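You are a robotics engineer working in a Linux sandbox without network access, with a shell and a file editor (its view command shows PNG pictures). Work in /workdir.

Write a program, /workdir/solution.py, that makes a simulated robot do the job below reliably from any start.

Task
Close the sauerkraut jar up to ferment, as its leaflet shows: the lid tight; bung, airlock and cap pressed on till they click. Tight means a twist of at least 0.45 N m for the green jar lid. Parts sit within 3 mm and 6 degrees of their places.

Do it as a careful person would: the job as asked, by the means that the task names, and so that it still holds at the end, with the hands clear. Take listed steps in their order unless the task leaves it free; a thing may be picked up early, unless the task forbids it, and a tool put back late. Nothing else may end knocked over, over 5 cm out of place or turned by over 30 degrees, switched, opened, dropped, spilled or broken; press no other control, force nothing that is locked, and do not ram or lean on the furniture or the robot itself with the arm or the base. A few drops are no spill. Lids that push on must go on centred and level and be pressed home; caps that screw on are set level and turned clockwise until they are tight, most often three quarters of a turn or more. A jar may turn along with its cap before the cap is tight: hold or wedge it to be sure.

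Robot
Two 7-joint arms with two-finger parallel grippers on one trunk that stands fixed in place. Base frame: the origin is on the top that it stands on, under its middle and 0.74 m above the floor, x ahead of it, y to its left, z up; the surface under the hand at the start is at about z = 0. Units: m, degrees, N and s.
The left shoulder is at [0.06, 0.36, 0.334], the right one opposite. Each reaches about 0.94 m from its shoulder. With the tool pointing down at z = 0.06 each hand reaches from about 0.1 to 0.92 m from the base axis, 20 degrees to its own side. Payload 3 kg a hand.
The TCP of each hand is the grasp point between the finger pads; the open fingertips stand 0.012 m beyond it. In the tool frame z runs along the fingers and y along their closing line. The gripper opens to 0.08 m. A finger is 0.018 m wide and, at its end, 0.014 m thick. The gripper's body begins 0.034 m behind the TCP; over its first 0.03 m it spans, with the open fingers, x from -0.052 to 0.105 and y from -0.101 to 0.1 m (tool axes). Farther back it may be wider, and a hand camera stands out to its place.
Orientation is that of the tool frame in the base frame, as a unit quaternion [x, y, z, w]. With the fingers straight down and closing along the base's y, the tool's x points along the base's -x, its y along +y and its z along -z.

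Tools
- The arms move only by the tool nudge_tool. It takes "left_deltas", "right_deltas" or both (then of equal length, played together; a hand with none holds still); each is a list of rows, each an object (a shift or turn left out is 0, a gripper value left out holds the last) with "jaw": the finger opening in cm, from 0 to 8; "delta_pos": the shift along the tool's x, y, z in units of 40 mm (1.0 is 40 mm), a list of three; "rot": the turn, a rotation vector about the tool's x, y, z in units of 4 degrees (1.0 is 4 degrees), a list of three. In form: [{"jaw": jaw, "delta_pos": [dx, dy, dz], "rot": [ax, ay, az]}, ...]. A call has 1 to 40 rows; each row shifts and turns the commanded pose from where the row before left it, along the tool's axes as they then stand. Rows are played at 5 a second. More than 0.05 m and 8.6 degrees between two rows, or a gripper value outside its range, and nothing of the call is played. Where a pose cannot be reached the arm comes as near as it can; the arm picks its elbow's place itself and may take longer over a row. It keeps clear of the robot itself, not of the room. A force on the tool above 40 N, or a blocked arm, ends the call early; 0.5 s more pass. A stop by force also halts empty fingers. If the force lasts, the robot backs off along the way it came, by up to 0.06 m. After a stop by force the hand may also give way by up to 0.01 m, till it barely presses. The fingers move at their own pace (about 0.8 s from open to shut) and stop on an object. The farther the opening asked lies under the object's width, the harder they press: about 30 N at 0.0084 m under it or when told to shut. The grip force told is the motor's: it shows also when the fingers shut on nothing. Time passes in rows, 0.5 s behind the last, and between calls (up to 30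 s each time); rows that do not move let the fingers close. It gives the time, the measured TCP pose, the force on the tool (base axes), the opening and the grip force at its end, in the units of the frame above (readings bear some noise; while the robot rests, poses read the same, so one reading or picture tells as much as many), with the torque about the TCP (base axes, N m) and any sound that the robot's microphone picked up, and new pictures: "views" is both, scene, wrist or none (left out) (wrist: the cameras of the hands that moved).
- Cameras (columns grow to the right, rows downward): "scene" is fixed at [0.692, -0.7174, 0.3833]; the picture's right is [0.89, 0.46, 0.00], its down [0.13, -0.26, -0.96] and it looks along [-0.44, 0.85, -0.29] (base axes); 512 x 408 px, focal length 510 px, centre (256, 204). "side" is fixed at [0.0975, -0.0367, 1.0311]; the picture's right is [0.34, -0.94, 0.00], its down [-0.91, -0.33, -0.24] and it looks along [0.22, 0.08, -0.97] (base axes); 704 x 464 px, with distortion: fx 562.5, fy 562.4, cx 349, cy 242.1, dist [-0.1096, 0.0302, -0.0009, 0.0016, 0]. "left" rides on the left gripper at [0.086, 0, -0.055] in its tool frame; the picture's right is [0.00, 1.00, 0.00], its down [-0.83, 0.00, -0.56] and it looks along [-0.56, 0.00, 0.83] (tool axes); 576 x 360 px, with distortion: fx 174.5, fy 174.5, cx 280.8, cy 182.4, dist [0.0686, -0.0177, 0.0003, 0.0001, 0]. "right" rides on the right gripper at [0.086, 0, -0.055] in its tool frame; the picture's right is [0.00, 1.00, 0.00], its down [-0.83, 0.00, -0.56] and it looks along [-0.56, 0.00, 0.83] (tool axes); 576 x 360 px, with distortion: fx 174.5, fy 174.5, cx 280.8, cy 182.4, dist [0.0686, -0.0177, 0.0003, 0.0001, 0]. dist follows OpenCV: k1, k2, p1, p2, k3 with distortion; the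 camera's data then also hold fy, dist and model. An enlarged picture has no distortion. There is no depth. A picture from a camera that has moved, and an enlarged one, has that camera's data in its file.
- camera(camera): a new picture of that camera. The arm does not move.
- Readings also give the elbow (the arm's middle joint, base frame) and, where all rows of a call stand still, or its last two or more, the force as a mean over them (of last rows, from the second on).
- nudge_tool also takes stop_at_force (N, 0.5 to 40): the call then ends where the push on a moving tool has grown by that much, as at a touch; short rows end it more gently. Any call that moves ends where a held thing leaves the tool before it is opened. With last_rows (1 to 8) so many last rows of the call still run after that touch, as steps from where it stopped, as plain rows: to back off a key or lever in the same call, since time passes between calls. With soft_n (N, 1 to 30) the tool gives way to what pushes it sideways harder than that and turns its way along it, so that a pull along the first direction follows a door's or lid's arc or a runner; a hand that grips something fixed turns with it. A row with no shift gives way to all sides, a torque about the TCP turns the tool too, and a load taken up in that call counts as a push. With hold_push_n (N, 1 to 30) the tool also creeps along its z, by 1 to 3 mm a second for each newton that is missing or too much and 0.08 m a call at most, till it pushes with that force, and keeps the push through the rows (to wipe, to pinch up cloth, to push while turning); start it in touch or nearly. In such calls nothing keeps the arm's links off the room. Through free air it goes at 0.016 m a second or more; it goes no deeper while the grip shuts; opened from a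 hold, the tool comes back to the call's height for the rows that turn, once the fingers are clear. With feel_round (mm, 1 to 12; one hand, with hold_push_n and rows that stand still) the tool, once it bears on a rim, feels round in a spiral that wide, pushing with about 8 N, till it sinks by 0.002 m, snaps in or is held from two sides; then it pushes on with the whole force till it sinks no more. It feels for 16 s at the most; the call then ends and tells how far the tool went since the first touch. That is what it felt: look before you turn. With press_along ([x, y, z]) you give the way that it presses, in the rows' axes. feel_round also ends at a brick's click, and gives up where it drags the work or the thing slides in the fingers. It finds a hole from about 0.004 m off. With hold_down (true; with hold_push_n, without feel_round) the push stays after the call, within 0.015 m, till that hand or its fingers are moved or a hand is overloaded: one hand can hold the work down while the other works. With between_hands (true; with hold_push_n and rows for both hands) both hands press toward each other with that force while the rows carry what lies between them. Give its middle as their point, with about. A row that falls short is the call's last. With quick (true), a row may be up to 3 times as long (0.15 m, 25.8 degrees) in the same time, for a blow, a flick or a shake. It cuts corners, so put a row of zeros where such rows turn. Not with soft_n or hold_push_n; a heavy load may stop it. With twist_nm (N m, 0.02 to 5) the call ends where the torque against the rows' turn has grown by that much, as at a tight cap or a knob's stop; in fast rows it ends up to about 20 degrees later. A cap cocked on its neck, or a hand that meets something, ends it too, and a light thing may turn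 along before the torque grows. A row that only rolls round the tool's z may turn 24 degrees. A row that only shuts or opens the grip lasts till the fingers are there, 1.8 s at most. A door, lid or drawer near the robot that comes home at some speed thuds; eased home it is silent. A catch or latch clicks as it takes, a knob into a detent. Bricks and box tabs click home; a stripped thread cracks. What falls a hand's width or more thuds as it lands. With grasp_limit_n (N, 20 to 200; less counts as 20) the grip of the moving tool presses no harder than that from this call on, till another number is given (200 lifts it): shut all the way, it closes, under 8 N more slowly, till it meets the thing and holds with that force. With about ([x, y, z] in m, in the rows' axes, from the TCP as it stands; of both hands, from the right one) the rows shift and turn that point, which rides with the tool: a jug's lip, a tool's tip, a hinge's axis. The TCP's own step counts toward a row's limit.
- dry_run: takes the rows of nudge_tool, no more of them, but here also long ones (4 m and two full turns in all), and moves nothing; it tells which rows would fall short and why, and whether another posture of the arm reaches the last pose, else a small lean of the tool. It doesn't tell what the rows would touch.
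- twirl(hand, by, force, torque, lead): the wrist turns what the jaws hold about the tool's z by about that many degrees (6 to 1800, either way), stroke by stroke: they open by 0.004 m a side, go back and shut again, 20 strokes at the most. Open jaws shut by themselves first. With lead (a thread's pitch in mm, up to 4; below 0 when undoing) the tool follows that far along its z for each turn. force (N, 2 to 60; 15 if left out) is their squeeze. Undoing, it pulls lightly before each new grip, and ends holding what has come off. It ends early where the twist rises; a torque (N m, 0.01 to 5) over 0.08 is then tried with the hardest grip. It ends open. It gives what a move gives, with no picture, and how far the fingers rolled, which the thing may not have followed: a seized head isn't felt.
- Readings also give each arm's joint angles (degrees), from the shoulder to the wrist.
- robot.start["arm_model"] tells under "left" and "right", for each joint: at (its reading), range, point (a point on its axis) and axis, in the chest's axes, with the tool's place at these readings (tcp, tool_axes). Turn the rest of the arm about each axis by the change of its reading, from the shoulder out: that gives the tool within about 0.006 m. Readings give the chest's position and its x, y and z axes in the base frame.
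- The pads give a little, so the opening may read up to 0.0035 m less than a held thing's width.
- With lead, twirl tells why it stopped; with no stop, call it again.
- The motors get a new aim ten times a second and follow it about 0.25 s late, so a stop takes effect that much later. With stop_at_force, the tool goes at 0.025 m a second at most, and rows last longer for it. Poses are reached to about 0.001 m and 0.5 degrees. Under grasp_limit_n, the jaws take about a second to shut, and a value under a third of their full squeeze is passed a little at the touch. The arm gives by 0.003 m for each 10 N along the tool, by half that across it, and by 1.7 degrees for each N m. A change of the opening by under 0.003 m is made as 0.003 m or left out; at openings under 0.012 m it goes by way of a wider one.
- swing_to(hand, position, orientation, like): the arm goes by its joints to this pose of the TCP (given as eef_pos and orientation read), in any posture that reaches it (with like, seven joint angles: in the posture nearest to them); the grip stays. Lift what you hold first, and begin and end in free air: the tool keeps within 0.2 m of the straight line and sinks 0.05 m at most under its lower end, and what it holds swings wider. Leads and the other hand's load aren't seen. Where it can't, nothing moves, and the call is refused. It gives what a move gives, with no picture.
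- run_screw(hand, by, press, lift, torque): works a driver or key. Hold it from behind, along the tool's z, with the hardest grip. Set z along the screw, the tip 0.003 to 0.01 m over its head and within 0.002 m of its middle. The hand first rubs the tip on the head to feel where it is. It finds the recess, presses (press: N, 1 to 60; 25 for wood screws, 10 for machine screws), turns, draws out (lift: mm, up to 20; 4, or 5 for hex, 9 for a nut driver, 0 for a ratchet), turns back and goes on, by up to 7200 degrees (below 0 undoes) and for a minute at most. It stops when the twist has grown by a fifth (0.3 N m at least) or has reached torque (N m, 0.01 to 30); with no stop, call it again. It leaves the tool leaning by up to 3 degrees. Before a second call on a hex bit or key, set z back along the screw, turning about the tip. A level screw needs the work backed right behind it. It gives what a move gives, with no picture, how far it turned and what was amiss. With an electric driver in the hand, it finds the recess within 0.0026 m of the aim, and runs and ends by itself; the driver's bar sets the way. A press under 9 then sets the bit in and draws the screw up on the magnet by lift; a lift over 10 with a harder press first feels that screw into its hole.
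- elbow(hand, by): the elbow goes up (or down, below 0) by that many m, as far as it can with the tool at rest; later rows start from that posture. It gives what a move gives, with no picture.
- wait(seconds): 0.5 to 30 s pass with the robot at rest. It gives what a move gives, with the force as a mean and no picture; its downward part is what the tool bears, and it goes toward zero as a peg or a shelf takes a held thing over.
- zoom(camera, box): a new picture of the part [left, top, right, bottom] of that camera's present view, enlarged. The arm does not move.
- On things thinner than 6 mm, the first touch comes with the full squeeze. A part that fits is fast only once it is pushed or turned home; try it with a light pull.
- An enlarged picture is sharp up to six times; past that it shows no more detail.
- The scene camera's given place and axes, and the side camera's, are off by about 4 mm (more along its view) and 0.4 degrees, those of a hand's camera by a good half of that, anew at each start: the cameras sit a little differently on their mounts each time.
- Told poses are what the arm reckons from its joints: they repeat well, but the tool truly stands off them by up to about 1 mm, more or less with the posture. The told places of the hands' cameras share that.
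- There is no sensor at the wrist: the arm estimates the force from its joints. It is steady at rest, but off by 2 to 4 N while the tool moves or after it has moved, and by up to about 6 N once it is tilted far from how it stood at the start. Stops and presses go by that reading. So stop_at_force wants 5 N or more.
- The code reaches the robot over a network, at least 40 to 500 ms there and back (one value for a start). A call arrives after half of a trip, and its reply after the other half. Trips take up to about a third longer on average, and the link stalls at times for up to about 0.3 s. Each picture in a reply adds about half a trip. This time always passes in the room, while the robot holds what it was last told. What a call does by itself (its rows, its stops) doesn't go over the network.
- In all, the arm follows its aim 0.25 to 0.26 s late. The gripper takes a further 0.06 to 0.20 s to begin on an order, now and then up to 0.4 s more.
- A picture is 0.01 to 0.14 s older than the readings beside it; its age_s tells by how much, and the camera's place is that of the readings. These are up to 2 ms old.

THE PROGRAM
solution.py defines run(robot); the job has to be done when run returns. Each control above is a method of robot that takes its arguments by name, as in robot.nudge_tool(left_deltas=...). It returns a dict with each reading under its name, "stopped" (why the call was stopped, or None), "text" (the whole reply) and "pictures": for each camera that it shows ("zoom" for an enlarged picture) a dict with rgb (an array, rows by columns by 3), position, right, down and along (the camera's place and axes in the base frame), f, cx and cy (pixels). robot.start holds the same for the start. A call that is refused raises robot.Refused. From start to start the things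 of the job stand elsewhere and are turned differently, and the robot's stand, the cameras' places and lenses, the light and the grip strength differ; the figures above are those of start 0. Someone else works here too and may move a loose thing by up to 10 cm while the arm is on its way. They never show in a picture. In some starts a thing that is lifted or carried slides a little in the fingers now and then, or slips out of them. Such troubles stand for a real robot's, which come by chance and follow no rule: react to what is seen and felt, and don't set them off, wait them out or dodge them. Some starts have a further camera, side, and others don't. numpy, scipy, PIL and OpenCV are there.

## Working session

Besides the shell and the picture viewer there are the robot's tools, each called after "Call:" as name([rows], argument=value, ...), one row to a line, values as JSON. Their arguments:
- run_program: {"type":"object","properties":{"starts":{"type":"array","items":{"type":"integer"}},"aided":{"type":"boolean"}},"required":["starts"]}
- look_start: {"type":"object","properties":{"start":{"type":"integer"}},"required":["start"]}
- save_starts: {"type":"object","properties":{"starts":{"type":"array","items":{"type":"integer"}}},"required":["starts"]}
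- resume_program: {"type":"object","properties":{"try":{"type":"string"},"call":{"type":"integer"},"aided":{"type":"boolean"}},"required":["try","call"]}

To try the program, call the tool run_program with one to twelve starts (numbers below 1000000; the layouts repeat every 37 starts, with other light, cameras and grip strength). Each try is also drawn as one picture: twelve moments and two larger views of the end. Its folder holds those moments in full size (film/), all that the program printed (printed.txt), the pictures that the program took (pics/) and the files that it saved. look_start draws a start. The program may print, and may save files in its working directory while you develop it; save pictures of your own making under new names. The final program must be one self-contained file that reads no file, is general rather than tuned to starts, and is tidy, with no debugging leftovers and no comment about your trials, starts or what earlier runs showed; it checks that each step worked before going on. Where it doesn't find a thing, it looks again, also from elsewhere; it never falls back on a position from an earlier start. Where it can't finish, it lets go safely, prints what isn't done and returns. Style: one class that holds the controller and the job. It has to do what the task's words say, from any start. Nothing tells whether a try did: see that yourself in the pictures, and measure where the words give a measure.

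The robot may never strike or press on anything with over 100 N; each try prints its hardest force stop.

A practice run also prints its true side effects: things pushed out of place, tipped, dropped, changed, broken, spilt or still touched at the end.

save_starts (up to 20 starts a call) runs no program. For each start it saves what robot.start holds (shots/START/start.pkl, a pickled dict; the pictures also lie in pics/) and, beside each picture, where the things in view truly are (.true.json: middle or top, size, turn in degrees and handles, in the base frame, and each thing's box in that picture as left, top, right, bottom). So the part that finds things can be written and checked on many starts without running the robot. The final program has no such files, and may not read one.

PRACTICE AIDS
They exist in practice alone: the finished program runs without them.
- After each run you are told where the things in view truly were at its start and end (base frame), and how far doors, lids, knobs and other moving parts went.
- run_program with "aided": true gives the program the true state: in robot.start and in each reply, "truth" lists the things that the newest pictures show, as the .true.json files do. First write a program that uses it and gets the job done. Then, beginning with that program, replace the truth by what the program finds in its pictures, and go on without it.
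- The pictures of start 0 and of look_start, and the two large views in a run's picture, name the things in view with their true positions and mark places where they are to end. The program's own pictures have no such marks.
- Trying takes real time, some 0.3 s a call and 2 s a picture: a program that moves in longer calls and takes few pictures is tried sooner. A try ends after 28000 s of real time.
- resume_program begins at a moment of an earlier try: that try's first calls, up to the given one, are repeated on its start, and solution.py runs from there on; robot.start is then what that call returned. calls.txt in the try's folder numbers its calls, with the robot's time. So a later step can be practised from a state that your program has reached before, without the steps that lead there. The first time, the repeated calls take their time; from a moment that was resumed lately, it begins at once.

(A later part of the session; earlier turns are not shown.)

```bash
cd /workdir; cat src/c_shapes* src/d_see*
```

```text
# The things. A colour is told against the table's wood, as logarithms of the brightness and of
# red and blue over green.
CELL, RIM = 0.00025, 0.012
WOOD, DARK_WOOD = (0, 0, 0), (-0.43, 0.04, 0.15)
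PAPER, GLARE = (0.32, -0.17, 0.31), (0.8, -0.2, 0.38)
TONES = np.array([[1 / 3, 1 / 3, 1 / 3], [1, -1, 0], [0, -1, 1]])
BOARD = 0.009


def ring(radii, height, count=16):
    """Points on level circles, the circles along the last but one axis."""
    radii, height = np.broadcast_arrays(np.atleast_1d(radii), height)
    return carry(turn(Z, np.arange(count) * 360 / count), np.c_[radii, 0 * radii, height])


def turned(colour, profile, coloured=None):
    """A solid of revolution from its (radius, height) profile, and that of its coloured part."""
    profile, coloured = np.array(profile) / 1000, np.array(coloured or profile) / 1000
    (bore, _), (radius, height) = profile.min(0), profile.max(0)
    mask = np.zeros((int((height + 2 * RIM) / CELL), int((radius + RIM) / CELL)), np.uint8)
    cv2.fillPoly(mask, [np.int32((profile + [0, RIM]) / CELL * 16)], 1, shift=4)
    outside, inside = (cv2.distanceTransform(part, cv2.DIST_L2, 5) for part in (1 - mask, mask))
    hull = ConvexHull(np.vstack([profile, profile * [-1, 1]]) - [0, height / 2])
    rests = [(np.degrees(np.arctan2(abs(across), -along)), -offset)
             for (across, along, offset), ends in zip(hull.equations, hull.points[hull.simplices])
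             if across > -1e-6 and np.linalg.norm(ends[0] - ends[1]) > 0.009]
    rests.sort(key=lambda rest: (1 < rest[0] < 179, rest[0]))
    if radius > height:
        rests.append((np.degrees(np.arcsin(BOARD / radius)), height / 2))
    reach, level = np.hypot(radius, height / 2), height * 0.6
    return SimpleNamespace(
        colour=colour, profile=profile, coloured=coloured, radius=radius, height=height, reach=reach,
        middle=Z * height / 2, table=(outside - inside) * CELL, rests=rests,
        spacing=max((radius - bore) / 5, 0.003), yaws=[0],
        within=ring(bore + (radius - bore) * np.array([0.35, 0.7]), level).reshape(-1, 3),
        around=ring(reach + np.array([0.004, 0.01]), level).reshape(-1, 3))


def block(colour, face, planes, yaws):
    """A convex body: the corners of the face that shows, and its planes (normal, offset)."""
    face, planes = np.array(face) / 1000, np.array(planes, float)
    middle = face.mean(0)
    outline = np.linspace(face, np.roll(face, 1, 0), 6, endpoint=False).reshape(-1, 3) - middle
    return SimpleNamespace(
        colour=colour, face=face, reach=np.linalg.norm(face[0] - middle), middle=middle, table=None,
        normals=unit(planes[:, :3]), offsets=planes[:, 3] / 1000, spacing=0.012, yaws=yaws,
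        within=middle + 0.86 * outline, around=middle + 1.14 * outline)


def board(half):
    return block(DARK_WOOD, [(half, half, 9), (-half, half, 9), (-half, -half, 9), (half, -half, 9)],
                 [(*normal, half) for normal in (X, -X, Y, -Y)] + [(*Z, 9)], np.arange(0, 90, 6))


def distance(shape, points):
    """How far points, given in a shape's frame, lie outside it."""
    if shape.table is None:
        return (points @ shape.normals.T - shape.offsets).max(-1)
    rows, columns = (points[..., 2] + RIM) / CELL, np.hypot(points[..., 0], points[..., 1]) / CELL
    row = np.clip(rows, 0, shape.table.shape[0] - 1)
    column = np.minimum(columns, shape.table.shape[1] - 1)
    near = shape.table[(row + 0.5).astype(int), (column + 0.5).astype(int)]
    return near + np.hypot(rows - row, columns - column) * CELL


SHAPES = {
    'leaflet': block(PAPER, [(-96.5, -210, 3), (-96.5, 210, 3), (55, 210, 265), (55, -210, 265)],
                     [(-262, 0, 151.5, 85), (*X, 97), (*Y, 210), (*-Y, 210), (*Z, 265)],
                     np.arange(-60, 61, 5)),
    'jar': turned((0.05, -0.18, -0.03), [
        (0, 0), (54, 0), (54, 89.4), (46, 98.6), (46, 118), (42, 118), (42, 98.6), (49.6, 89.4),
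        (49.6, 79.5), (0, 79.5)], [(0, 56), (49.6, 56), (49.6, 79.5), (0, 79.5)]),
    'lid': turned((-0.3, -0.52, 0.08), [
        (47.5, 0), (50.4, 0), (50.4, 21.9), (23.6, 21.9), (23.6, 37), (8.8, 37), (8.8, 18), (47.5, 18)]),
    'seal': turned((-0.1, 0.43, -0.19), [
        (37.4, 0), (41.6, 0), (41.6, 7), (45.9, 7), (45.9, 12), (37.4, 12)]),
    'guard': turned((0.52, -0.21, 0.33), [(0, 0), (39, 0), (39, 4), (6, 4), (6, 31), (3.5, 35), (0, 35)]),
    'weight': turned((0, -0.37, 0.5), [(6.9, 0), (34, 0), (34, 11), (13, 11), (13, 28.5), (6.9, 28.5)]),
    'cap': turned((-0.43, 0.7, 0.23), [(18.5, 0), (21, 0), (21, 13), (0, 13), (0, 10), (18.5, 10)]),
    'bell': turned((-0.1, -0.05, -0.59), [(8.5, 0), (10.5, 0), (10.5, 35), (0, 35), (0, 33), (8.5, 33)]),
    'bung': turned((-0.98, -0.15, 0.32), [
        (4.9, 0), (7.2, 0), (8.6, 2.7), (8.6, 13), (12.9, 13), (12.9, 25), (6, 25), (4.9, 23)]),
    'body': turned((0.22, -0.25, 0.4), [
        (0, 0), (3, 0), (4.3, 2), (4.3, 20), (11, 20), (17.9, 24.8), (17.9, 75), (16, 75), (16, 26),
        (0, 26)]),
    'large board': board(125),
    'small board': board(80),
    'stand': turned(WOOD, [(4.8, 0), (20, 0), (20, 24), (4.8, 24)]),
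}


def underside(name, pose):
    """The height of a round thing's lowest point."""
    return carry(pose, ring(*SHAPES[name].profile.T))[..., 2].min()


def step(host, seat, loose, holds, squeeze, press_jaws=None):
    """How a part goes on, in mm.

    seat: the height of its foot over its host's foot when it is home.
    loose: how much higher it stands when the hand has set it on.
    holds: where it can be pinched, as (way off the axis, width, lowest level, highest level).
    press_jaws: for a push fit, the opening with which both fingertips stand on its top."""
    return SimpleNamespace(host=host, seat=seat / 1000, loose=loose / 1000,
                           holds=np.array(holds) / 1000, squeeze=squeeze / 1000,
                           press_jaws=press_jaws and press_jaws / 1000)


STEPS = {
    'guard': step('jar', 80, 0, [(0, 12, 6, 33)], 10),
    'weight': step('guard', 4, 0, [(0, 26, 12, 28.5), (0, 68, 0, 11)], 12),
    'seal': step('jar', 111, 5, [(41.6, 8.5, 0, 12), (-41.6, 8.5, 0, 12)], 10, 72),
    'lid': step('jar', 105, 7.5, [(0, 47.2, 22, 37)], 12),
    'bung': step('lid', 24, 10, [(0, 25.8, 13, 25), (0, 17.2, 2, 13)], 8, 4),
    'body': step('bung', 5, 8.5, [(0, 35.8, 26, 75)], 4, 20),
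    'bell': step('body', 30, 19, [(0, 21, 0, 35)], 4),
    'cap': step('body', 66, 1.5, [(0, 42, 0, 13)], 4, 12),
}
SPINS = turn(Z, np.arange(0, 360, 15))
BLIND, DROP = 0.35, 0.015
PITCH, THREAD, TIGHT = 0.005, 540, 0.45
LOOKOUTS = [('right', 0.38, -0.15), ('left', 0.34, 0.28), ('right', 0.3, 0.05), ('right', 0.3, -0.42),
            ('left', 0.3, 0.52), ('right', 0.55, -0.38), ('left', 0.55, 0.45), ('left', 0.45, 0)]


def grips_on(name, off_axis, width, low, high):
    """Tool poses, in a part's frame, at which the pads cover enough of a hold; and their costs."""
    shape = SHAPES[name]
    level, side, tilt = grid(np.arange(low - 0.008, high + 0.008, max((high - low) / 14, 0.001)),
                             np.arange(-2, 3) * 0.003, np.arange(-165, 181, 15))
    grips = shift(np.c_[side, off_axis + 0 * side, level]) @ POINTING_DOWN @ turn(Y, tilt)
    line = carry(np.linalg.inv(grips), np.linspace([0, off_axis, low], [0, off_axis, high], 100))
    covered = (np.abs(line[..., ::2] - [0, 0.0035]) < 0.0085).all(-1).mean(1) * (high - low)
    spheres = hand_spheres(width + 0.002)
    free = (distance(shape, carry(grips, spheres[:, :3])) > spheres[:, 3]).all(1)
    good = free & (covered > 0.007)
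    costs = (0.006 / (np.maximum(covered, 0.007) - 0.004) + 80 * np.abs(side)
             + 4 * (tilt % 90 > 0) + 1.5 * (tilt > 20))
    return grips[good], tilt[good], costs[good]


# Pictures.
def project(view, points):
    """Pixels and depths of points."""
    points = local(view.eye, points)
    depth = np.maximum(points[..., 2], 0.005)
    return points[..., :2] / depth[..., None] * view.focal + view.centre, depth


def rays(view, pixels):
    flat = (pixels - view.centre) / view.focal
    return np.insert(flat, 2, 1, -1) @ view.eye[:3, :3].T


def sample(image, pixels):
    """An image's values at a table of pixels; zero outside it."""
    return cv2.remap(image, np.float32(pixels), None, cv2.INTER_LINEAR)


def likeness(view, wood, colour):
    """For each pixel, from -1 to 1: whether it has this colour rather than a background's."""
    def tones_of(rgb):
        logs = np.log((np.minimum(rgb, 255) + 10) / (wood + 10))
        return np.float32(logs @ TONES.T)

    def odds(typical):
        spread = 0.03 + 0.16 * np.abs(typical)
        spread = np.float32([0.2, *np.maximum(spread[1:], 0.7 * spread[1:].max())])
        usual = np.vstack([np.add(typical, np.outer([-0.3, 0, 0.3, 0.55], X)),
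                           np.average([typical, GLARE], 0, (3, 1))])
        shown = tones_of((wood + 10) * np.exp(usual @ np.linalg.inv(TONES).T) - 10)
        return sum((1 + (((tones - tone) / spread) ** 2).sum(-1) / 6) ** -4 for tone in shown) / 2

    tones = tones_of(shrink(view.rgb))
    backgrounds = {WOOD: 1, DARK_WOOD: 1, PAPER: shrink(view.paper)}
    rivals = sum(share * odds(rival) for rival, share in backgrounds.items() if rival != colour)
    like = 2 / (1 + (rivals + 0.04) / odds(colour)) - 1
    return cv2.resize(np.float32(like), view.free.shape[::-1]) * view.free


def shrink(image):
    return cv2.resize(image, None, fx=0.5, fy=0.5, interpolation=cv2.INTER_AREA)


def silhouette(view, shape, pose):
    """The pixels that a thing's colour covers."""
    if shape.table is None:
        patches = [project(view, carry(pose, shape.face))[0]]
    else:
        mesh = project(view, carry(pose, ring(*shape.coloured.T, 20)))[0]
        patches = np.stack([np.roll(mesh, corner, (0, 1))
                            for corner in ((0, 0), (0, 1), (1, 1), (1, 0))], 2).reshape(-1, 4, 2)
    mask = np.zeros(view.free.shape, np.uint8)
    for patch in np.int32(np.clip(patches, -9999, 9999)):
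        cv2.fillConvexPoly(mask, patch, 1)
    return np.float32(mask)


def slide(view, clues, marks, middle, reach):
    """How far to shift a thing, on its level, so that its marks lie best on a picture's clues."""
    pixel, depth = project(view, middle)
    pad = int(min(reach * view.focal / depth, 160) / 2) + 1
    sums = cv2.matchTemplate(np.pad(clues, ((pad, pad), (pad, pad), (0, 0))), marks, cv2.TM_CCORR)
    ray = rays(view, pixel + 2 * (np.array(cv2.minMaxLoc(sums)[3]) - pad))
    eye = view.eye[:3, 3]
    return sums.max(), shift(eye + ray * (middle - eye)[2] / min(ray[2], -0.05) - middle)


def edge_field(rgb):
    """Strength and direction of the colour edges, as a vector at twice the normal's angle."""
    smooth = cv2.GaussianBlur(rgb, (0, 0), 1.1)
    level = cv2.GaussianBlur(rgb.mean(-1), (0, 0), 6)[..., None] + 30
    gx, gy = (cv2.Sobel(smooth, -1, *order) / 8 / level for order in ((1, 0), (0, 1)))
    field = np.dstack([(gx * gx - gy * gy).sum(-1), 2 * (gx * gy).sum(-1)])
    return cv2.GaussianBlur(field, (0, 0), 0.8) / 0.015 ** 2


def edge_normals(view, points, tangents):
    """Pixels, depths and normals of edge points, and the normals at twice their angle."""
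    pixels, depth = project(view, points)
    nx, ny = (unit(project(view, points + 1e-4 * tangents)[0] - pixels) @ [[0, 1], [-1, 0]]).T
    return pixels, depth, np.c_[nx, ny], np.c_[nx * nx - ny * ny, 2 * nx * ny]


def nearest_edges(view, points, tangents, reach):
    """For points on a model's edges: the picture's edge within reach pixels across each.

    Gives the way in space in which each point is seen to be off, by how much in metres and in
    pixels, and how clear that edge is."""
    pixels, depth, normals, doubled = edge_normals(view, points, tangents)
    steps = np.arange(-reach - 1, reach + 2)
    field = sample(view.field, pixels[:, None] + steps[:, None] * normals[:, None])
    strength = np.sqrt(np.maximum((field * doubled[:, None]).sum(-1), 0))
    before, here, after = strength[:, :-2], strength[:, 1:-1], strength[:, 2:]
    clear = ((here >= before) & (here > after)) * here / (here + 1)
    best = np.arange(len(points)), (clear * np.exp(-(steps[1:-1] / reach) ** 2)).argmax(1)
    between = (after - before)[best] / np.maximum(2 * (2 * here - before - after)[best], 1e-6)
    offsets = steps[1:-1][best[1]] + np.clip(between, -0.5, 0.5)
    lean = -(normals * (pixels - view.centre)).sum(1) / view.focal
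    ways = np.c_[normals, lean] @ view.eye[:3, :3].T
    return ways, offsets * depth / view.focal, offsets, clear[best]


def wire_edges(segments, count=20):
    """Points and tangents along straight edges."""
    points = np.linspace(segments[:, 0], segments[:, 1], count + 2, axis=1)[:, 1:-1]
    return points.reshape(-1, 3), np.repeat(unit(segments[:, 1] - segments[:, 0]), count, 0)


def round_edges(shape, eye):
    """Points and tangents on the rims and flanks of a solid that are seen from eye."""
    spacing = max(shape.radius, shape.height / 2) / 12
    points, tangents = [], []
    for (r, z), (next_r, next_z) in zip(shape.profile, np.roll(shape.profile, -1, 0)):
        around = np.linspace(0, 2 * np.pi, int(2 * np.pi * r / spacing), endpoint=False)
        points.append(np.c_[r * np.cos(around), r * np.sin(around), z + 0 * around])
        tangents.append(np.c_[-np.sin(around), np.cos(around), 0 * around])
        if next_z > z:
            graze = (r + (next_r - r) / (next_z - z) * (eye[2] - z)) / (np.hypot(*eye[:2]) + 1e-9)
            for side in (1, -1) if abs(graze) < 1 else ():
                around = np.arctan2(eye[1], eye[0]) + side * np.arccos(graze)
                ends = np.outer([r, next_r], [np.cos(around), np.sin(around), 0])
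                ends[:, 2] = z, next_z
                flank = wire_edges(ends[None], int(np.hypot(next_r - r, next_z - z) / spacing))
                points.append(flank[0])
                tangents.append(flank[1])
    points, tangents = np.vstack(points), np.vstack(tangents)
    steps = np.linspace(0.15, 1, 45) ** 2 * np.hypot(2 * shape.radius, shape.height)
    sights = points[:, None] + steps[:, None] * unit(eye - points)[:, None]
    seen = distance(shape, sights).min(1) > -1.2 * CELL
    return points[seen], tangents[seen]


def pad_edges(opening):
    """The edges of the dark finger pads that a hand's own camera sees."""
    corners = np.array(PAD) / 1000 + opening / 2 * Y
    one = corners[[[0, 1], [1, 2], [0, 3], [1, 4], [2, 5]]]
    return wire_edges(np.vstack([one, one * [1, -1, 1]]), 12)


def fit_edges(view, edges, guess, middle, slack, reaches, axes=np.eye(3)):
    """Moves a model from its guessed pose till its edges lie on the picture's.

    edges(pose) gives the points and tangents that show. slack tells how far the model's middle
    may be off along the axes, and how far it may be turned about them. Gives the pose, and how
    well the picture bears out each point."""
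    pose, frame = guess, np.kron(np.eye(2), axes.T)
    stiffness = frame.T @ np.diag(np.r_[slack[:3], np.radians(slack[3:])] ** -2.0) @ frame
    for reach in reaches:
        points, tangents = edges(pose)
        if len(points) < 12:
            return pose, np.zeros(1)
        for _ in range(3):
            pivot = carry(pose, middle[None])[0]
            strayed = np.r_[pivot - carry(guess, middle[None])[0],
                            np.radians(turn_of(pose @ np.linalg.inv(guess)))]
            ways, misses, offsets, clear = nearest_edges(view, points, tangents, reach)
            rows = np.c_[ways, np.cross(points - pivot, ways)]
            pixel = np.linalg.norm(pivot - view.eye[:3, 3]) / view.focal
            step = np.zeros(6)
            for _ in range(3):
                left = (misses - rows @ step) / pixel / max(reach / 2.5, 0.8)
                weights = clear / (1 + left ** 2) ** 2 * 60 / len(points) / (pixel ** 2 + 1e-4 ** 2)
                step = np.linalg.solve(rows.T * weights @ rows + stiffness,
                                       rows.T * weights @ misses - stiffness @ strayed)
            move = (shift(pivot + step[:3]) @ turn(unit(step[3:]), np.degrees(np.linalg.norm(step[3:])))
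                    @ shift(-pivot))
            pose, points, tangents = move @ pose, carry(move, points), tangents @ move[:3, :3].T
    offsets, clear = nearest_edges(view, points, tangents, 2)[2:]
    return pose, np.minimum(clear * 2, 1) * np.exp(-(offsets / 2) ** 2)
```

```bash
cd /workdir; cat src/e_move*
```

```text
class Fermenter:
    """The controller and the job."""

    class Trouble(Exception):
        """A step did not work."""

    def __init__(self, robot):
        self.robot = robot
        self.reading = robot.start
        self.lens = dict(robot.start['pictures'])
        self.camera = {hand: CAMERA for hand in HANDS}
        self.wood = {}
        self.poses = {}
        self.stack = []
        self.load = None
        self.hand = None
        self.shunned = {hand: [] for hand in HANDS}
        self.unseen_height = 0.27
        self.settled = True
        self.clicked = False
        self.thread_left = THREAD
        self.random = np.random.default_rng(0)

    # ----- Readings and plain moves -----

    def call(self, control, **arguments):
        self.reading = getattr(self.robot, control)(**arguments)
        self.settled = control == 'wait'
        self.clicked |= any(sound in self.reading['text'] for sound in ('snap', 'click'))
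        if self.load and not self.holds(self.load.hand, self.load.width):
            self.lose_load()
        return self.reading

    def holds(self, hand, width):
        """Whether the fingers press on something of about this width."""
        return (-0.01 < self.opening(hand) - width < 0.003 and self.opening(hand) > 0.003
                and self.reading[f'{hand}_grip_force'] > 3)

    def lose_load(self):
        """Notes that the load has fallen: onto its seat if it hung over it, else onto the table."""
        name, pose = self.load.name, self.placed()[self.load.name]
        if self.off_seat(name)[0] < 0.01:
            self.poses[name] = self.seat(name, STEPS[name].loose)
            self.stack.append(name)
        else:
            self.poses[name] = shift(Z * (BOARD / 2 - underside(name, pose))) @ pose
        self.load = None
        raise self.Trouble(f'the {name} has slipped out of the fingers')

    def tool(self, hand):
        pose = shift(self.reading[f'{hand}_eef_pos'])
        pose[:3, :3] = Rotation.from_quat(self.reading[f'{hand}_orientation']).as_matrix()
        return pose

    def joints(self, hand):
        return np.array(self.reading[f'{hand}_joint angles'])

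    def opening(self, hand):
        return self.reading[f'{hand}_opening']

    def force(self, hand):
        return np.array(self.reading[f'{hand}_ft_force'])

    def twist(self, hand):
        return self.reading[f'{hand}_torque'][2]

    def play(self, hand, rows, **options):
        """Plays rows till their end or a stop; tells whether they were stopped."""
        for first in range(0, len(rows), 40):
            if self.call('nudge_tool', **{f'{hand}_deltas': rows[first:first + 40]},
                         **options)['stopped']:
                return True
        return False

    def rows_to(self, hand, target, step):
        way = np.linalg.inv(self.tool(hand)) @ target
        offset, rotation = way[:3, 3], turn_of(way)
        count = int(max(np.linalg.norm(offset) / step, np.linalg.norm(rotation) / 6)) + 1
        turns = Rotation.from_rotvec(np.outer(np.arange(count), rotation / count), degrees=True)
        return [{'delta_pos': (part / count / 0.04).tolist(), 'rot': (rotation / count / 4).tolist()}
                for part in turns.inv().apply(offset)]

    def glide(self, hand, target, step=0.015, **options):
        """Moves the tool along a straight line; tells whether it was stopped."""
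        return self.play(hand, self.rows_to(hand, target, step), **options)

    def set_jaws(self, hand, opening):
        for _ in range(2):
            if not self.play(hand, [{'jaw': float(np.clip(opening * 100, 0, 8))}]):
                return

    def lift(self, hand, height):
        self.glide(hand, shift(Z * height) @ self.tool(hand))

    def lean_on(self, hand, newtons, roll=0):
        """One small step toward a push of so many newtons straight down; tells if it was stopped.

        The arm sags outward under the load, which would tip the jar. So the step leans toward
        the shoulder, and gives way to what pushes it sideways. A roll follows the lid's thread."""
        force, tool = self.force(hand), self.tool(hand)
        inward = unit((SHOULDER[hand] - tool[:3, 3]) * [1, 1, 0])
        depth = np.clip((newtons - force[2]) * 0.00015, -0.003, 0.0025)
        step = depth * (0.2 * inward - Z) + force * [0.00006, 0.00006, 0] - PITCH * roll / 360 * Z
        row = {'delta_pos': (step @ tool[:3, :3] / 0.08).tolist(), 'rot': [0, 0, roll / 8]}
        return self.play(hand, [row, row])

    def bear_on(self, hand, newtons):
        """Pushes down in small steps till the push is that hard, or something clicks home."""
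        for _ in range(20):
            if self.clicked or self.force(hand)[2] > newtons - 2 or self.lean_on(hand, newtons):
                return

    # ----- Room to move in -----

    def gap(self, points, skip=()):
        """How far points are from the table and the things on it."""
        gap = points[..., 2] - self.unseen_height
        low = points[..., 2] < 0.4
        nearest, points = gap[low], points[low]
        for name, pose in self.poses.items():
            if name not in skip:
                nearest = np.minimum(nearest, distance(SHAPES[name], local(pose, points)))
        gap[low] = nearest
        return gap

    def hand_room(self, tools, opening, skip=()):
        spheres = hand_spheres(opening)
        return (self.gap(carry(tools, spheres[:, :3]), skip) - spheres[:, 3]).min(-1)

    def arm_room(self, hand, frames, other_joints=None, leeway=0):
        """How far an arm keeps from the things and from the robot itself.

        A swing has to keep well away from the arm's own column; straight moves have some leeway."""
        def between(middles, radii, spheres):
            gaps = cdist(middles.reshape(-1, 3), spheres[:, :3]) - spheres[:, 3]
            return (gaps.min(1).reshape(len(middles), -1) - radii).min(1)

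        middles, radii = arm_spheres(frames)
        other = OTHER[hand]
        other_frames = arm_frames(other, self.joints(other) if other_joints is None else other_joints)
        other_middles, other_radii = arm_spheres(other_frames)
        fingers = hand_spheres(self.opening(other))[:-len(PALM)]
        others = np.vstack([MAST, COLUMN + [*SHOULDER[other], 0]]
                           + [np.c_[points, other_radii] for points in other_middles]
                           + [np.c_[carry(tool, fingers[:, :3]), fingers[:, 3]]
                              for tool in other_frames[:, 7]])
        limbs = slice(3, -len(PALM))
        shoulder = np.linalg.norm(carry(frames[:, 1], BULGES)[:, :, None] - middles[:, None, 7:], axis=-1)
        return np.min([
            (self.gap(middles[:, limbs]) - radii[limbs]).min(1),
            between(middles, radii, others),
            between(middles[:, 3:], radii[3:], COLUMN + [*SHOULDER[hand], -leeway]),
            (shoulder - BULGE_RADIUS + leeway - radii[7:]).min((1, 2))], 0)

    def travel_room(self, hand, joints):
        frames = arm_frames(hand, joints)
        room = np.min([self.arm_room(hand, frames), frames[:, 7, 2, 3] - 0.06,
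                       self.hand_room(frames[:, 7], self.opening(hand))], 0)
        if self.load and self.load.hand == hand:
            rings = ring(*SHAPES[self.load.name].profile.T)
            points = carry(frames[:, 7] @ self.load.pose, rings.reshape(-1, 3))
            room = np.minimum(room, self.gap(points).min(-1))
        return room

    def best_posture(self, hand, tracks, costs, other_joints=None):
        """The cheapest of the tracks of tool poses that the arm can follow, clear of everything.

        Gives its cost, its index and the posture at its first pose."""
        index = np.flatnonzero(np.isfinite(costs))
        last_joint = np.arange(JOINT_LOW[6] + 9, JOINT_HIGH[6] - 6, 6.0)
        first = arm_postures(hand, tracks[index, :1], last_joint).reshape(-1, 7)
        index = np.repeat(index, 4 * len(last_joint))
        costs = costs[index] + np.nan_to_num(np.abs(first - self.joints(hand)).max(1)) / 150
        costs += sum(3 * (np.abs(first - joints).max(1) < 25) for joints in self.shunned[hand])
        ranks = costs + strain(first)
        order = np.argsort(ranks)[:np.isfinite(ranks).sum()]
        for begin in range(0, min(len(order), 1500), 150):
            tried = order[begin:begin + 150]
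            joints, worst = first[tried], 0
            for tools, leeway in zip(np.swapaxes(tracks[index[tried]], 0, 1), (0, 0.03)):
                joints, miss = follow(hand, joints, tools)
                room = self.arm_room(hand, arm_frames(hand, joints), other_joints, leeway)
                here = (strain(joints) + (np.abs(joints - first[tried]).max(1) / 60) ** 2
                        + 0.008 / (np.abs(room) + 0.004))
                worst = np.maximum(worst, np.where((room > 0) & (miss < 0.001), here, np.inf))
            totals = costs[tried] + worst
            if np.isfinite(totals).any():
                best = tried[totals.argmin()]
                return totals.min(), index[best], first[best]
        raise self.Trouble(f'the {hand} arm has no posture for this')

    def route(self, hand, goal):
        """Postures between which the arm can swing clear of everything, the goal last."""
        def spare(postures):
            margins = at_ends + 0.0002 * cdist(postures, [start, goal])
            return self.travel_room(hand, postures) - np.minimum(margins.min(1), 0.012)

        start = self.joints(hand)
        at_ends = self.travel_room(hand, np.array([start, goal])) - 0.003
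        stops = np.linspace(start, goal, 5)
        tools = shift(np.outer([0.04, 0.1, 0.2], Z))[:, None] @ arm_frames(hand, stops)[:, 7]
        raised = arm_postures(hand, tools, stops[:, 6])
        raised = raised[np.abs(raised - stops[:, None]).max(-1) < 70]
        for spread in (8, 20, 40, 30) if at_ends[1] > -0.003 else ():
            loose = np.repeat(np.vstack([stops, raised]), 3, 0)
            nodes = np.vstack([raised, loose + self.random.normal(0, spread, loose.shape)])
            nodes = nodes[((nodes > JOINT_LOW + 4) & (nodes < JOINT_HIGH - 8)).all(1)]
            nodes = np.vstack([start, goal, nodes[spare(nodes) > 0.01]])
            lengths, free = cdist(nodes, nodes) + 30, set()
            for _ in range(150):
                before = dijkstra(lengths, indices=0, return_predecessors=True)[1]
                if before[1] < 0:
                    break
                path = [1]
                while path[0]:
                    path.insert(0, before[path[0]])
                for leg in sorted(set(zip(path, path[1:])) - free):
                    ends = nodes[list(leg)]
                    steps = np.linspace(*ends, int(np.ptp(ends, axis=0).max() / 2) + 2)
                    if spare(steps).min() < 0:
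                        lengths[leg] = lengths[leg[::-1]] = 0
                        break
                    free.add(leg)
                else:
                    return nodes[path[1:]]
        self.shunned[hand].append(goal)
        raise self.Trouble(f'the {hand} arm has no free way')

    def swing(self, hand, goal):
        """Goes to a posture by the joints, in shorter legs where a long one is refused."""
        stops, stride = list(self.route(hand, goal)), 70
        for _ in range(60):
            way = stops[0] - self.joints(hand)
            legs = int(np.abs(way).max() / stride) + 1
            joints = self.joints(hand) + way / legs
            tool = arm_frames(hand, joints)[0, 7]
            try:
                self.call('swing_to', hand=hand, position=tool[:3, 3].tolist(),
                          orientation=Rotation.from_matrix(tool[:3, :3]).as_quat().tolist(),
                          like=joints.tolist())
            except self.robot.Refused:
                stride = np.abs(way / legs).max() / 2.2
                if stride < 4:
                    break
                continue
            if self.reading['stopped']:
                raise self.Trouble(self.reading['stopped'])
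            stops = stops[legs == 1:]
            if not stops:
                return
        self.shunned[hand].append(goal)
        raise self.Trouble(f'the {hand} arm does not swing there')

    def park(self, hand):
        if np.abs(self.joints(hand) - PARKED).max() > 10:
            self.swing(hand, PARKED)

    # ----- Pictures -----

    def eye(self, hand):
        return self.tool(hand) @ self.camera[hand]

    def picture(self, hand, middle, radius):
        """An enlarged picture of what lies within radius of a point."""
        if not self.settled:
            self.call('wait', seconds=0.5)
        lens, eye = self.lens[hand], self.eye(hand)
        size = np.array(lens['rgb'].shape[1::-1])
        points = local(eye, middle) + radius * np.array([X, -X, Y, -Y, Z, -Z])
        rays = np.clip(points[:, :2] / np.maximum(points[:, 2:], 0.01), -1.5, 1.5)
        bend = np.polyval([*lens['dist'][1::-1], 1], np.minimum((rays ** 2).sum(1), 2))
        pixels = np.clip(lens['f'] * rays * bend[:, None] + [lens['cx'], lens['cy']], 0, size)
        half = size / 2 * np.clip((np.ptp(pixels, axis=0) / size).max(), 1 / 6, 1)
        centre = np.clip((pixels.min(0) + pixels.max(0)) / 2, half, size - half)
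        box = [int(round(value)) for value in (*(centre - half), *(centre + half))]
        shot = self.robot.zoom(camera=hand, box=box)['pictures']['zoom']
        return self.view(hand, shot)

    def stand_back(self, hand, middle, span, heights, headings, slants=(5, 22, 38), skip=()):
        """Brings a camera to where it has a free view of a point from about this far."""
        heading, height, slant, far = grid(headings, heights, slants, (1, 1.3))
        sights = shift(middle) @ turn(Z, heading) @ turn(Y, height - 90) @ shift(np.outer(far * span, Z))
        tools = sights @ POINTING_DOWN @ turn(Y, slant) @ shift(-CAMERA[:3, 3])
        line = middle + np.linspace(0.1, 0.8, 12)[:, None] * (sights[:, None, :3, 3] - middle)
        hidden = np.clip(1 - self.gap(line, skip).min(1) / 0.02, 0, 3)
        costs = np.where(self.hand_room(tools, self.opening(hand)) > 0.02, 2 * hidden + 3 * far, np.inf)
        self.park(OTHER[hand])
        self.swing(hand, self.best_posture(hand, tools[:, None], costs)[2])
```

```bash
cd /workdir; cat src/f_find*
```

```text
    def view(self, hand, shot):
        rgb = np.float32(shot['rgb'])
        view = SimpleNamespace(hand=hand, eye=self.eye(hand), focal=shot['f'], rgb=rgb,
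                               centre=np.array([shot['cx'], shot['cy']]), field=edge_field(rgb),
                               free=np.ones(rgb.shape[:2], np.float32))
        view.paper = np.zeros_like(view.free)
        if 'leaflet' in self.poses:
            view.paper = silhouette(view, SHAPES['leaflet'], self.poses['leaflet'])
        view.free[:3] = view.free[-3:] = view.free[:, :3] = view.free[:, -3:] = 0
        for box in BLINDS:
            corners = np.transpose(grid(*box)) / 1000 + self.opening(hand) / 2 * Y
            for side in (1, -1):
                pixels = project(view, carry(self.tool(hand), corners * [1, side, 1]))[0]
                cv2.fillConvexPoly(view.free, cv2.convexHull(np.int32(pixels)), 0)
        return view

    def edges(self, view, name, pose):
        """The points and tangents of a thing's edges that would show at that pose."""
        shape, eye = SHAPES[name], view.eye[:3, 3]
        if shape.table is None:
            points, tangents = wire_edges(np.stack([shape.face, np.roll(shape.face, 1, 0)], 1), 40)
        else:
            points, tangents = round_edges(shape, local(pose, eye))
        points, tangents = carry(pose, points), tangents @ pose[:3, :3].T
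        sights = points[:, None] + np.arange(0.004, 0.16, 0.004)[:, None] * unit(eye - points)[:, None]
        seen = sample(view.free, project(view, points)[0][None])[0] > 0.99
        for other, place in self.placed().items():
            if other != name and seen.any() and SHAPES[other].table is not None:
                seen[seen] = distance(SHAPES[other], local(place, sights[seen])).min(1) > -0.0005
        return points[seen], tangents[seen]

    def placed(self):
        """The poses of all things, the one in the hand included."""
        if not self.load:
            return self.poses
        return {**self.poses, self.load.name: self.tool(self.load.hand) @ self.load.pose}

    # ----- Finding things -----

    def likely_places(self, view, name, middle, radius, level):
        """Upright poses around a point at which the picture shows a thing's colour and size."""
        shape = SHAPES[name]
        x, y, yaw = grid(*[np.arange(-radius, radius, shape.spacing)] * 2, shape.yaws)
        near = np.hypot(x, y) < radius
        poses = shift(np.c_[x + middle[0], y + middle[1], 0 * x + level][near]) @ turn(Z, yaw[near])
        like, scores = likeness(view, self.wood[view.hand], shape.colour), 0
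        for points, sign in ((shape.within, 1), (shape.around, -1)):
            pixels = np.clip(project(view, carry(poses, points))[0], 0, np.array(like.shape[::-1]) - 1)
            values = np.where(view.free > 0, like, -0.6)[tuple(pixels.astype(int).T[::-1])]
            scores = scores + sign * values.mean(0) / 2
        middles = carry(poses, shape.middle[None])[:, 0]
        probes = middles * [1, 1, 0] + Z * (level + BOARD * (0.5 if 'board' in name else 1.2))
        for other, place in self.poses.items():
            if other != name and other not in self.stack:
                scores[distance(SHAPES[other], local(place, probes)) < -0.002] = -1
        for _ in range(4):
            best = scores.argmax()
            if scores[best] < 0.25:
                break
            yield poses[best]
            scores[np.linalg.norm(middles - middles[best], axis=1) < shape.reach] = -1

    def resting_poses(self, name, middle, level, spacing=15):
        """The ways in which a thing can lie on that level."""
        shape = SHAPES[name]
        return [shift([*middle[:2], level + height]) @ turn(Z, heading) @ turn(Y, tilt)
                @ shift(-shape.middle) for tilt, height in shape.rests
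                for heading in np.arange(0, 360, spacing / max(np.sin(np.radians(tilt)), 0.01))]

    def best_matches(self, view, name, guesses, like, area):
        """The first few and the most telling of the guesses, each shifted to where it fits best."""
        shape, matches = SHAPES[name], []
        lines = view.field / (np.linalg.norm(view.field, axis=-1, keepdims=True) + 1)
        clues = shrink(np.dstack([like, lines * view.free[..., None]]))
        for guess in guesses:
            pixels, _, _, doubled = edge_normals(view, *self.edges(view, name, guess))
            marks = np.dstack([silhouette(view, shape, guess) / area, np.zeros_like(lines)])
            marks[pixels[:, 1].astype(int), pixels[:, 0].astype(int), 1:] = doubled / 130
            score, move = slide(view, clues, shrink(marks), carry(guess, shape.middle[None])[0],
                                0.015 + shape.reach / 10)
            matches.append((score, move @ guess))
        ranked = sorted(matches[3:], key=lambda match: -match[0])
        return [pose for _, pose in matches[:3] + ranked[:6]]

    def best_fit(self, view, name, guesses, slack):
        """The pose that explains the picture best, with how well its edges and its colour show.

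        slack is in mm and degrees, along the base's axes, or the tool's for a thing in the hand."""
        shape, slack = SHAPES[name], np.array(slack) / [1000, 1000, 1000, 1, 1, 1]
        like = likeness(view, self.wood[view.hand], shape.colour)
        held = bool(self.load) and self.load.name == name
        axes = self.tool(view.hand)[:3, :3] if held else np.eye(3)
        area = max(silhouette(view, shape, guesses[0]).sum(), 50)
        if not held:
            guesses = [guesses[0]] + self.best_matches(view, name, guesses, like, area)
        widest, fits = int(np.clip(np.sqrt(area) / 12, 5, 14)), []
        for start in guesses:
            pose, support = fit_edges(view, lambda pose: self.edges(view, name, pose), start,
                                      shape.middle, slack, (widest, widest // 2 + 1, 3), axes)
            mask = silhouette(view, shape, pose) * view.free
            cover = (like * mask).sum()
            fits.append((cover / area + (support - 0.4).sum() / 100, support.mean(),
                         cover / max(mask.sum(), 50), pose))
        _, support, fill, pose = max(fits, key=lambda fit: fit[0])
        return pose, support, 0.6 if held or name in self.stack else fill

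    def look_at(self, hand, name, guesses, slack):
        """A thing's pose from an enlarged picture of it; None if it is not near these guesses."""
        shape = SHAPES[name]
        view = self.picture(hand, carry(guesses[0], shape.middle[None])[0], shape.reach + 0.012)
        pose, support, fill = self.best_fit(view, name, guesses, slack)
        return pose if support + fill / 5 > 0.72 else None

    def calibrate(self, hand):
        """Finds where the camera truly sits by its view of the fingers."""
        tool, (points, tangents) = self.tool(hand), pad_edges(self.opening(hand))
        view = self.picture(hand, tool[:3, 3], 0.058)
        pose, support = max(
            (fit_edges(view, lambda pose: (carry(pose, points), tangents @ pose[:3, :3].T), guess,
                       np.zeros(3), [0.02] * 3 + [0.01] * 3, (14, 7, 3))
             for guess in tool @ shift(np.transpose(grid(*[[-0.003, 0, 0.003]] * 3)))),
            key=lambda fit: fit[1].mean())
        if support.mean() < 0.65:
            raise self.Trouble(f'the {hand} camera does not show the fingers')
        self.camera[hand] = shift(-local(tool, pose[:3, 3])) @ self.camera[hand]

    def overview(self, hand, spot):
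        """A wide picture from high over a spot."""
        self.stand_back(hand, spot, 0.5, (80,), (-20, 0, 20), (20,))
        if hand not in self.wood:
            self.calibrate(hand)
        view = self.picture(hand, spot + 0.06 * X, 0.36)
        if hand not in self.wood:
            table = np.transpose(grid(np.arange(0.14, 0.5, 0.01), np.arange(-0.5, 0.6, 0.01), [0]))
            pixels = project(view, table)[0][None]
            self.wood[hand] = np.median(sample(view.rgb, pixels)[sample(view.free, pixels) > 0.99], 0)
        return view

    def search_areas(self, name, spot):
        """Where a thing may be in a wide picture of a spot: middles, radii and levels."""
        if name == 'stand':
            return [(pose[:3, 3], 0.075, BOARD) for other, pose in self.poses.items()
                    if other == 'small board']
        if name in self.stack:
            return [(spot, 0.3, self.poses[name][2, 3])]
        areas = [(spot, 0.42 if name == 'leaflet' else 0.3, 0)]
        if 'lid' in self.stack:
            areas.append((self.poses['lid'][:3, 3], 0.05, self.poses['lid'][2, 3] + 0.022))
        return areas

    def search(self, view, name, spot):
        """Tries the likely places of a thing in a wide picture; gives its pose or None."""
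        loose = name in STEPS and name not in self.stack
        slack = (8, 8, 5, 10, 10, 10) if loose else (20, 20, 1, 0.2, 0.2, 5)
        for middle, radius, level in self.search_areas(name, spot):
            for place in self.likely_places(view, name, middle, radius, level):
                lying = loose and self.resting_poses(name, place[:3, 3], level + BOARD / 2)
                pose = self.look_at(view.hand, name, lying or [place], slack)
                if pose is not None:
                    return pose
        return None

    def survey(self):
        """Looks from one lookout after another till every thing is found."""
        for hand, *spot in LOOKOUTS:
            spot = np.array([*spot, 0])
            try:
                view = self.overview(hand, spot)
            except self.Trouble:
                continue
            for name in SHAPES:
                if name not in self.poses:
                    pose = self.search(view, name, spot)
                    if pose is not None:
                        self.poses[name] = pose
            if len(self.poses) == len(SHAPES) and len(self.wood) == 2:
                break
        missing = [name for name in ('leaflet', 'jar', *STEPS) if name not in self.poses]
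        if missing:
            raise self.Trouble('not found: ' + ', '.join(missing))
        self.stack, self.unseen_height = ['jar'], 0

    def find_again(self, name):
        """Looks for a thing that is not where it was, first from over its last place."""
        last = self.poses[name][:3, 3] * [1, 1, 0]
        spots = sorted((np.array([*spot, 0]) for _, *spot in LOOKOUTS),
                       key=lambda spot: np.linalg.norm(spot - last))
        for spot in [last] + spots:
            hand = self.load.hand if self.load else self.nearest_hands(spot)[0]
            try:
                pose = self.search(self.overview(hand, spot), name, spot)
            except self.Trouble:
                continue
            if pose is not None:
                return self.note(name, pose)
        raise self.Trouble(f'the {name} is nowhere to be seen')

    def note(self, name, pose):
        """Takes a thing's new pose; the jar and all that is on it shift together."""
        if name in self.stack:
            middle = SHAPES[name].middle[None]
            move = shift((carry(pose, middle) - carry(self.poses[name], middle))[0])
            self.poses.update({other: move @ self.poses[other] for other in self.stack})
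        self.poses[name] = pose

    def nearest_hands(self, point):
        return sorted(HANDS, key=lambda hand: np.linalg.norm(point - SHOULDER[hand]))

    def inspect(self, name):
        """Takes a close, slanting look at a loose part, along its axis if it lies."""
        shape = SHAPES[name]
        for _ in range(3):
            pose = self.poses[name]
            middle = carry(pose, shape.middle[None])[0]
            headings = np.arange(0, 360, 20)
            if abs(pose[2, 2]) < 0.7:
                headings = np.degrees(np.arctan2(pose[1, 2], pose[0, 2])) + np.add.outer(
                    [0, 180], [-40, -20, 0, 20, 40]).ravel()
            hand = self.nearest_hands(middle)[0]
            self.stand_back(hand, middle, 0.17 + shape.radius, (50, 62), headings, skip=(name,))
            guesses = [pose] + self.resting_poses(name, middle, underside(name, pose))
            pose = self.look_at(hand, name, guesses, (6, 6, 6, 12, 12, 12))
            if pose is not None:
                return self.note(name, pose)
            self.shunned[hand].append(self.joints(hand))
            self.find_again(name)
        raise self.Trouble(f'the {name} cannot be made out')
```

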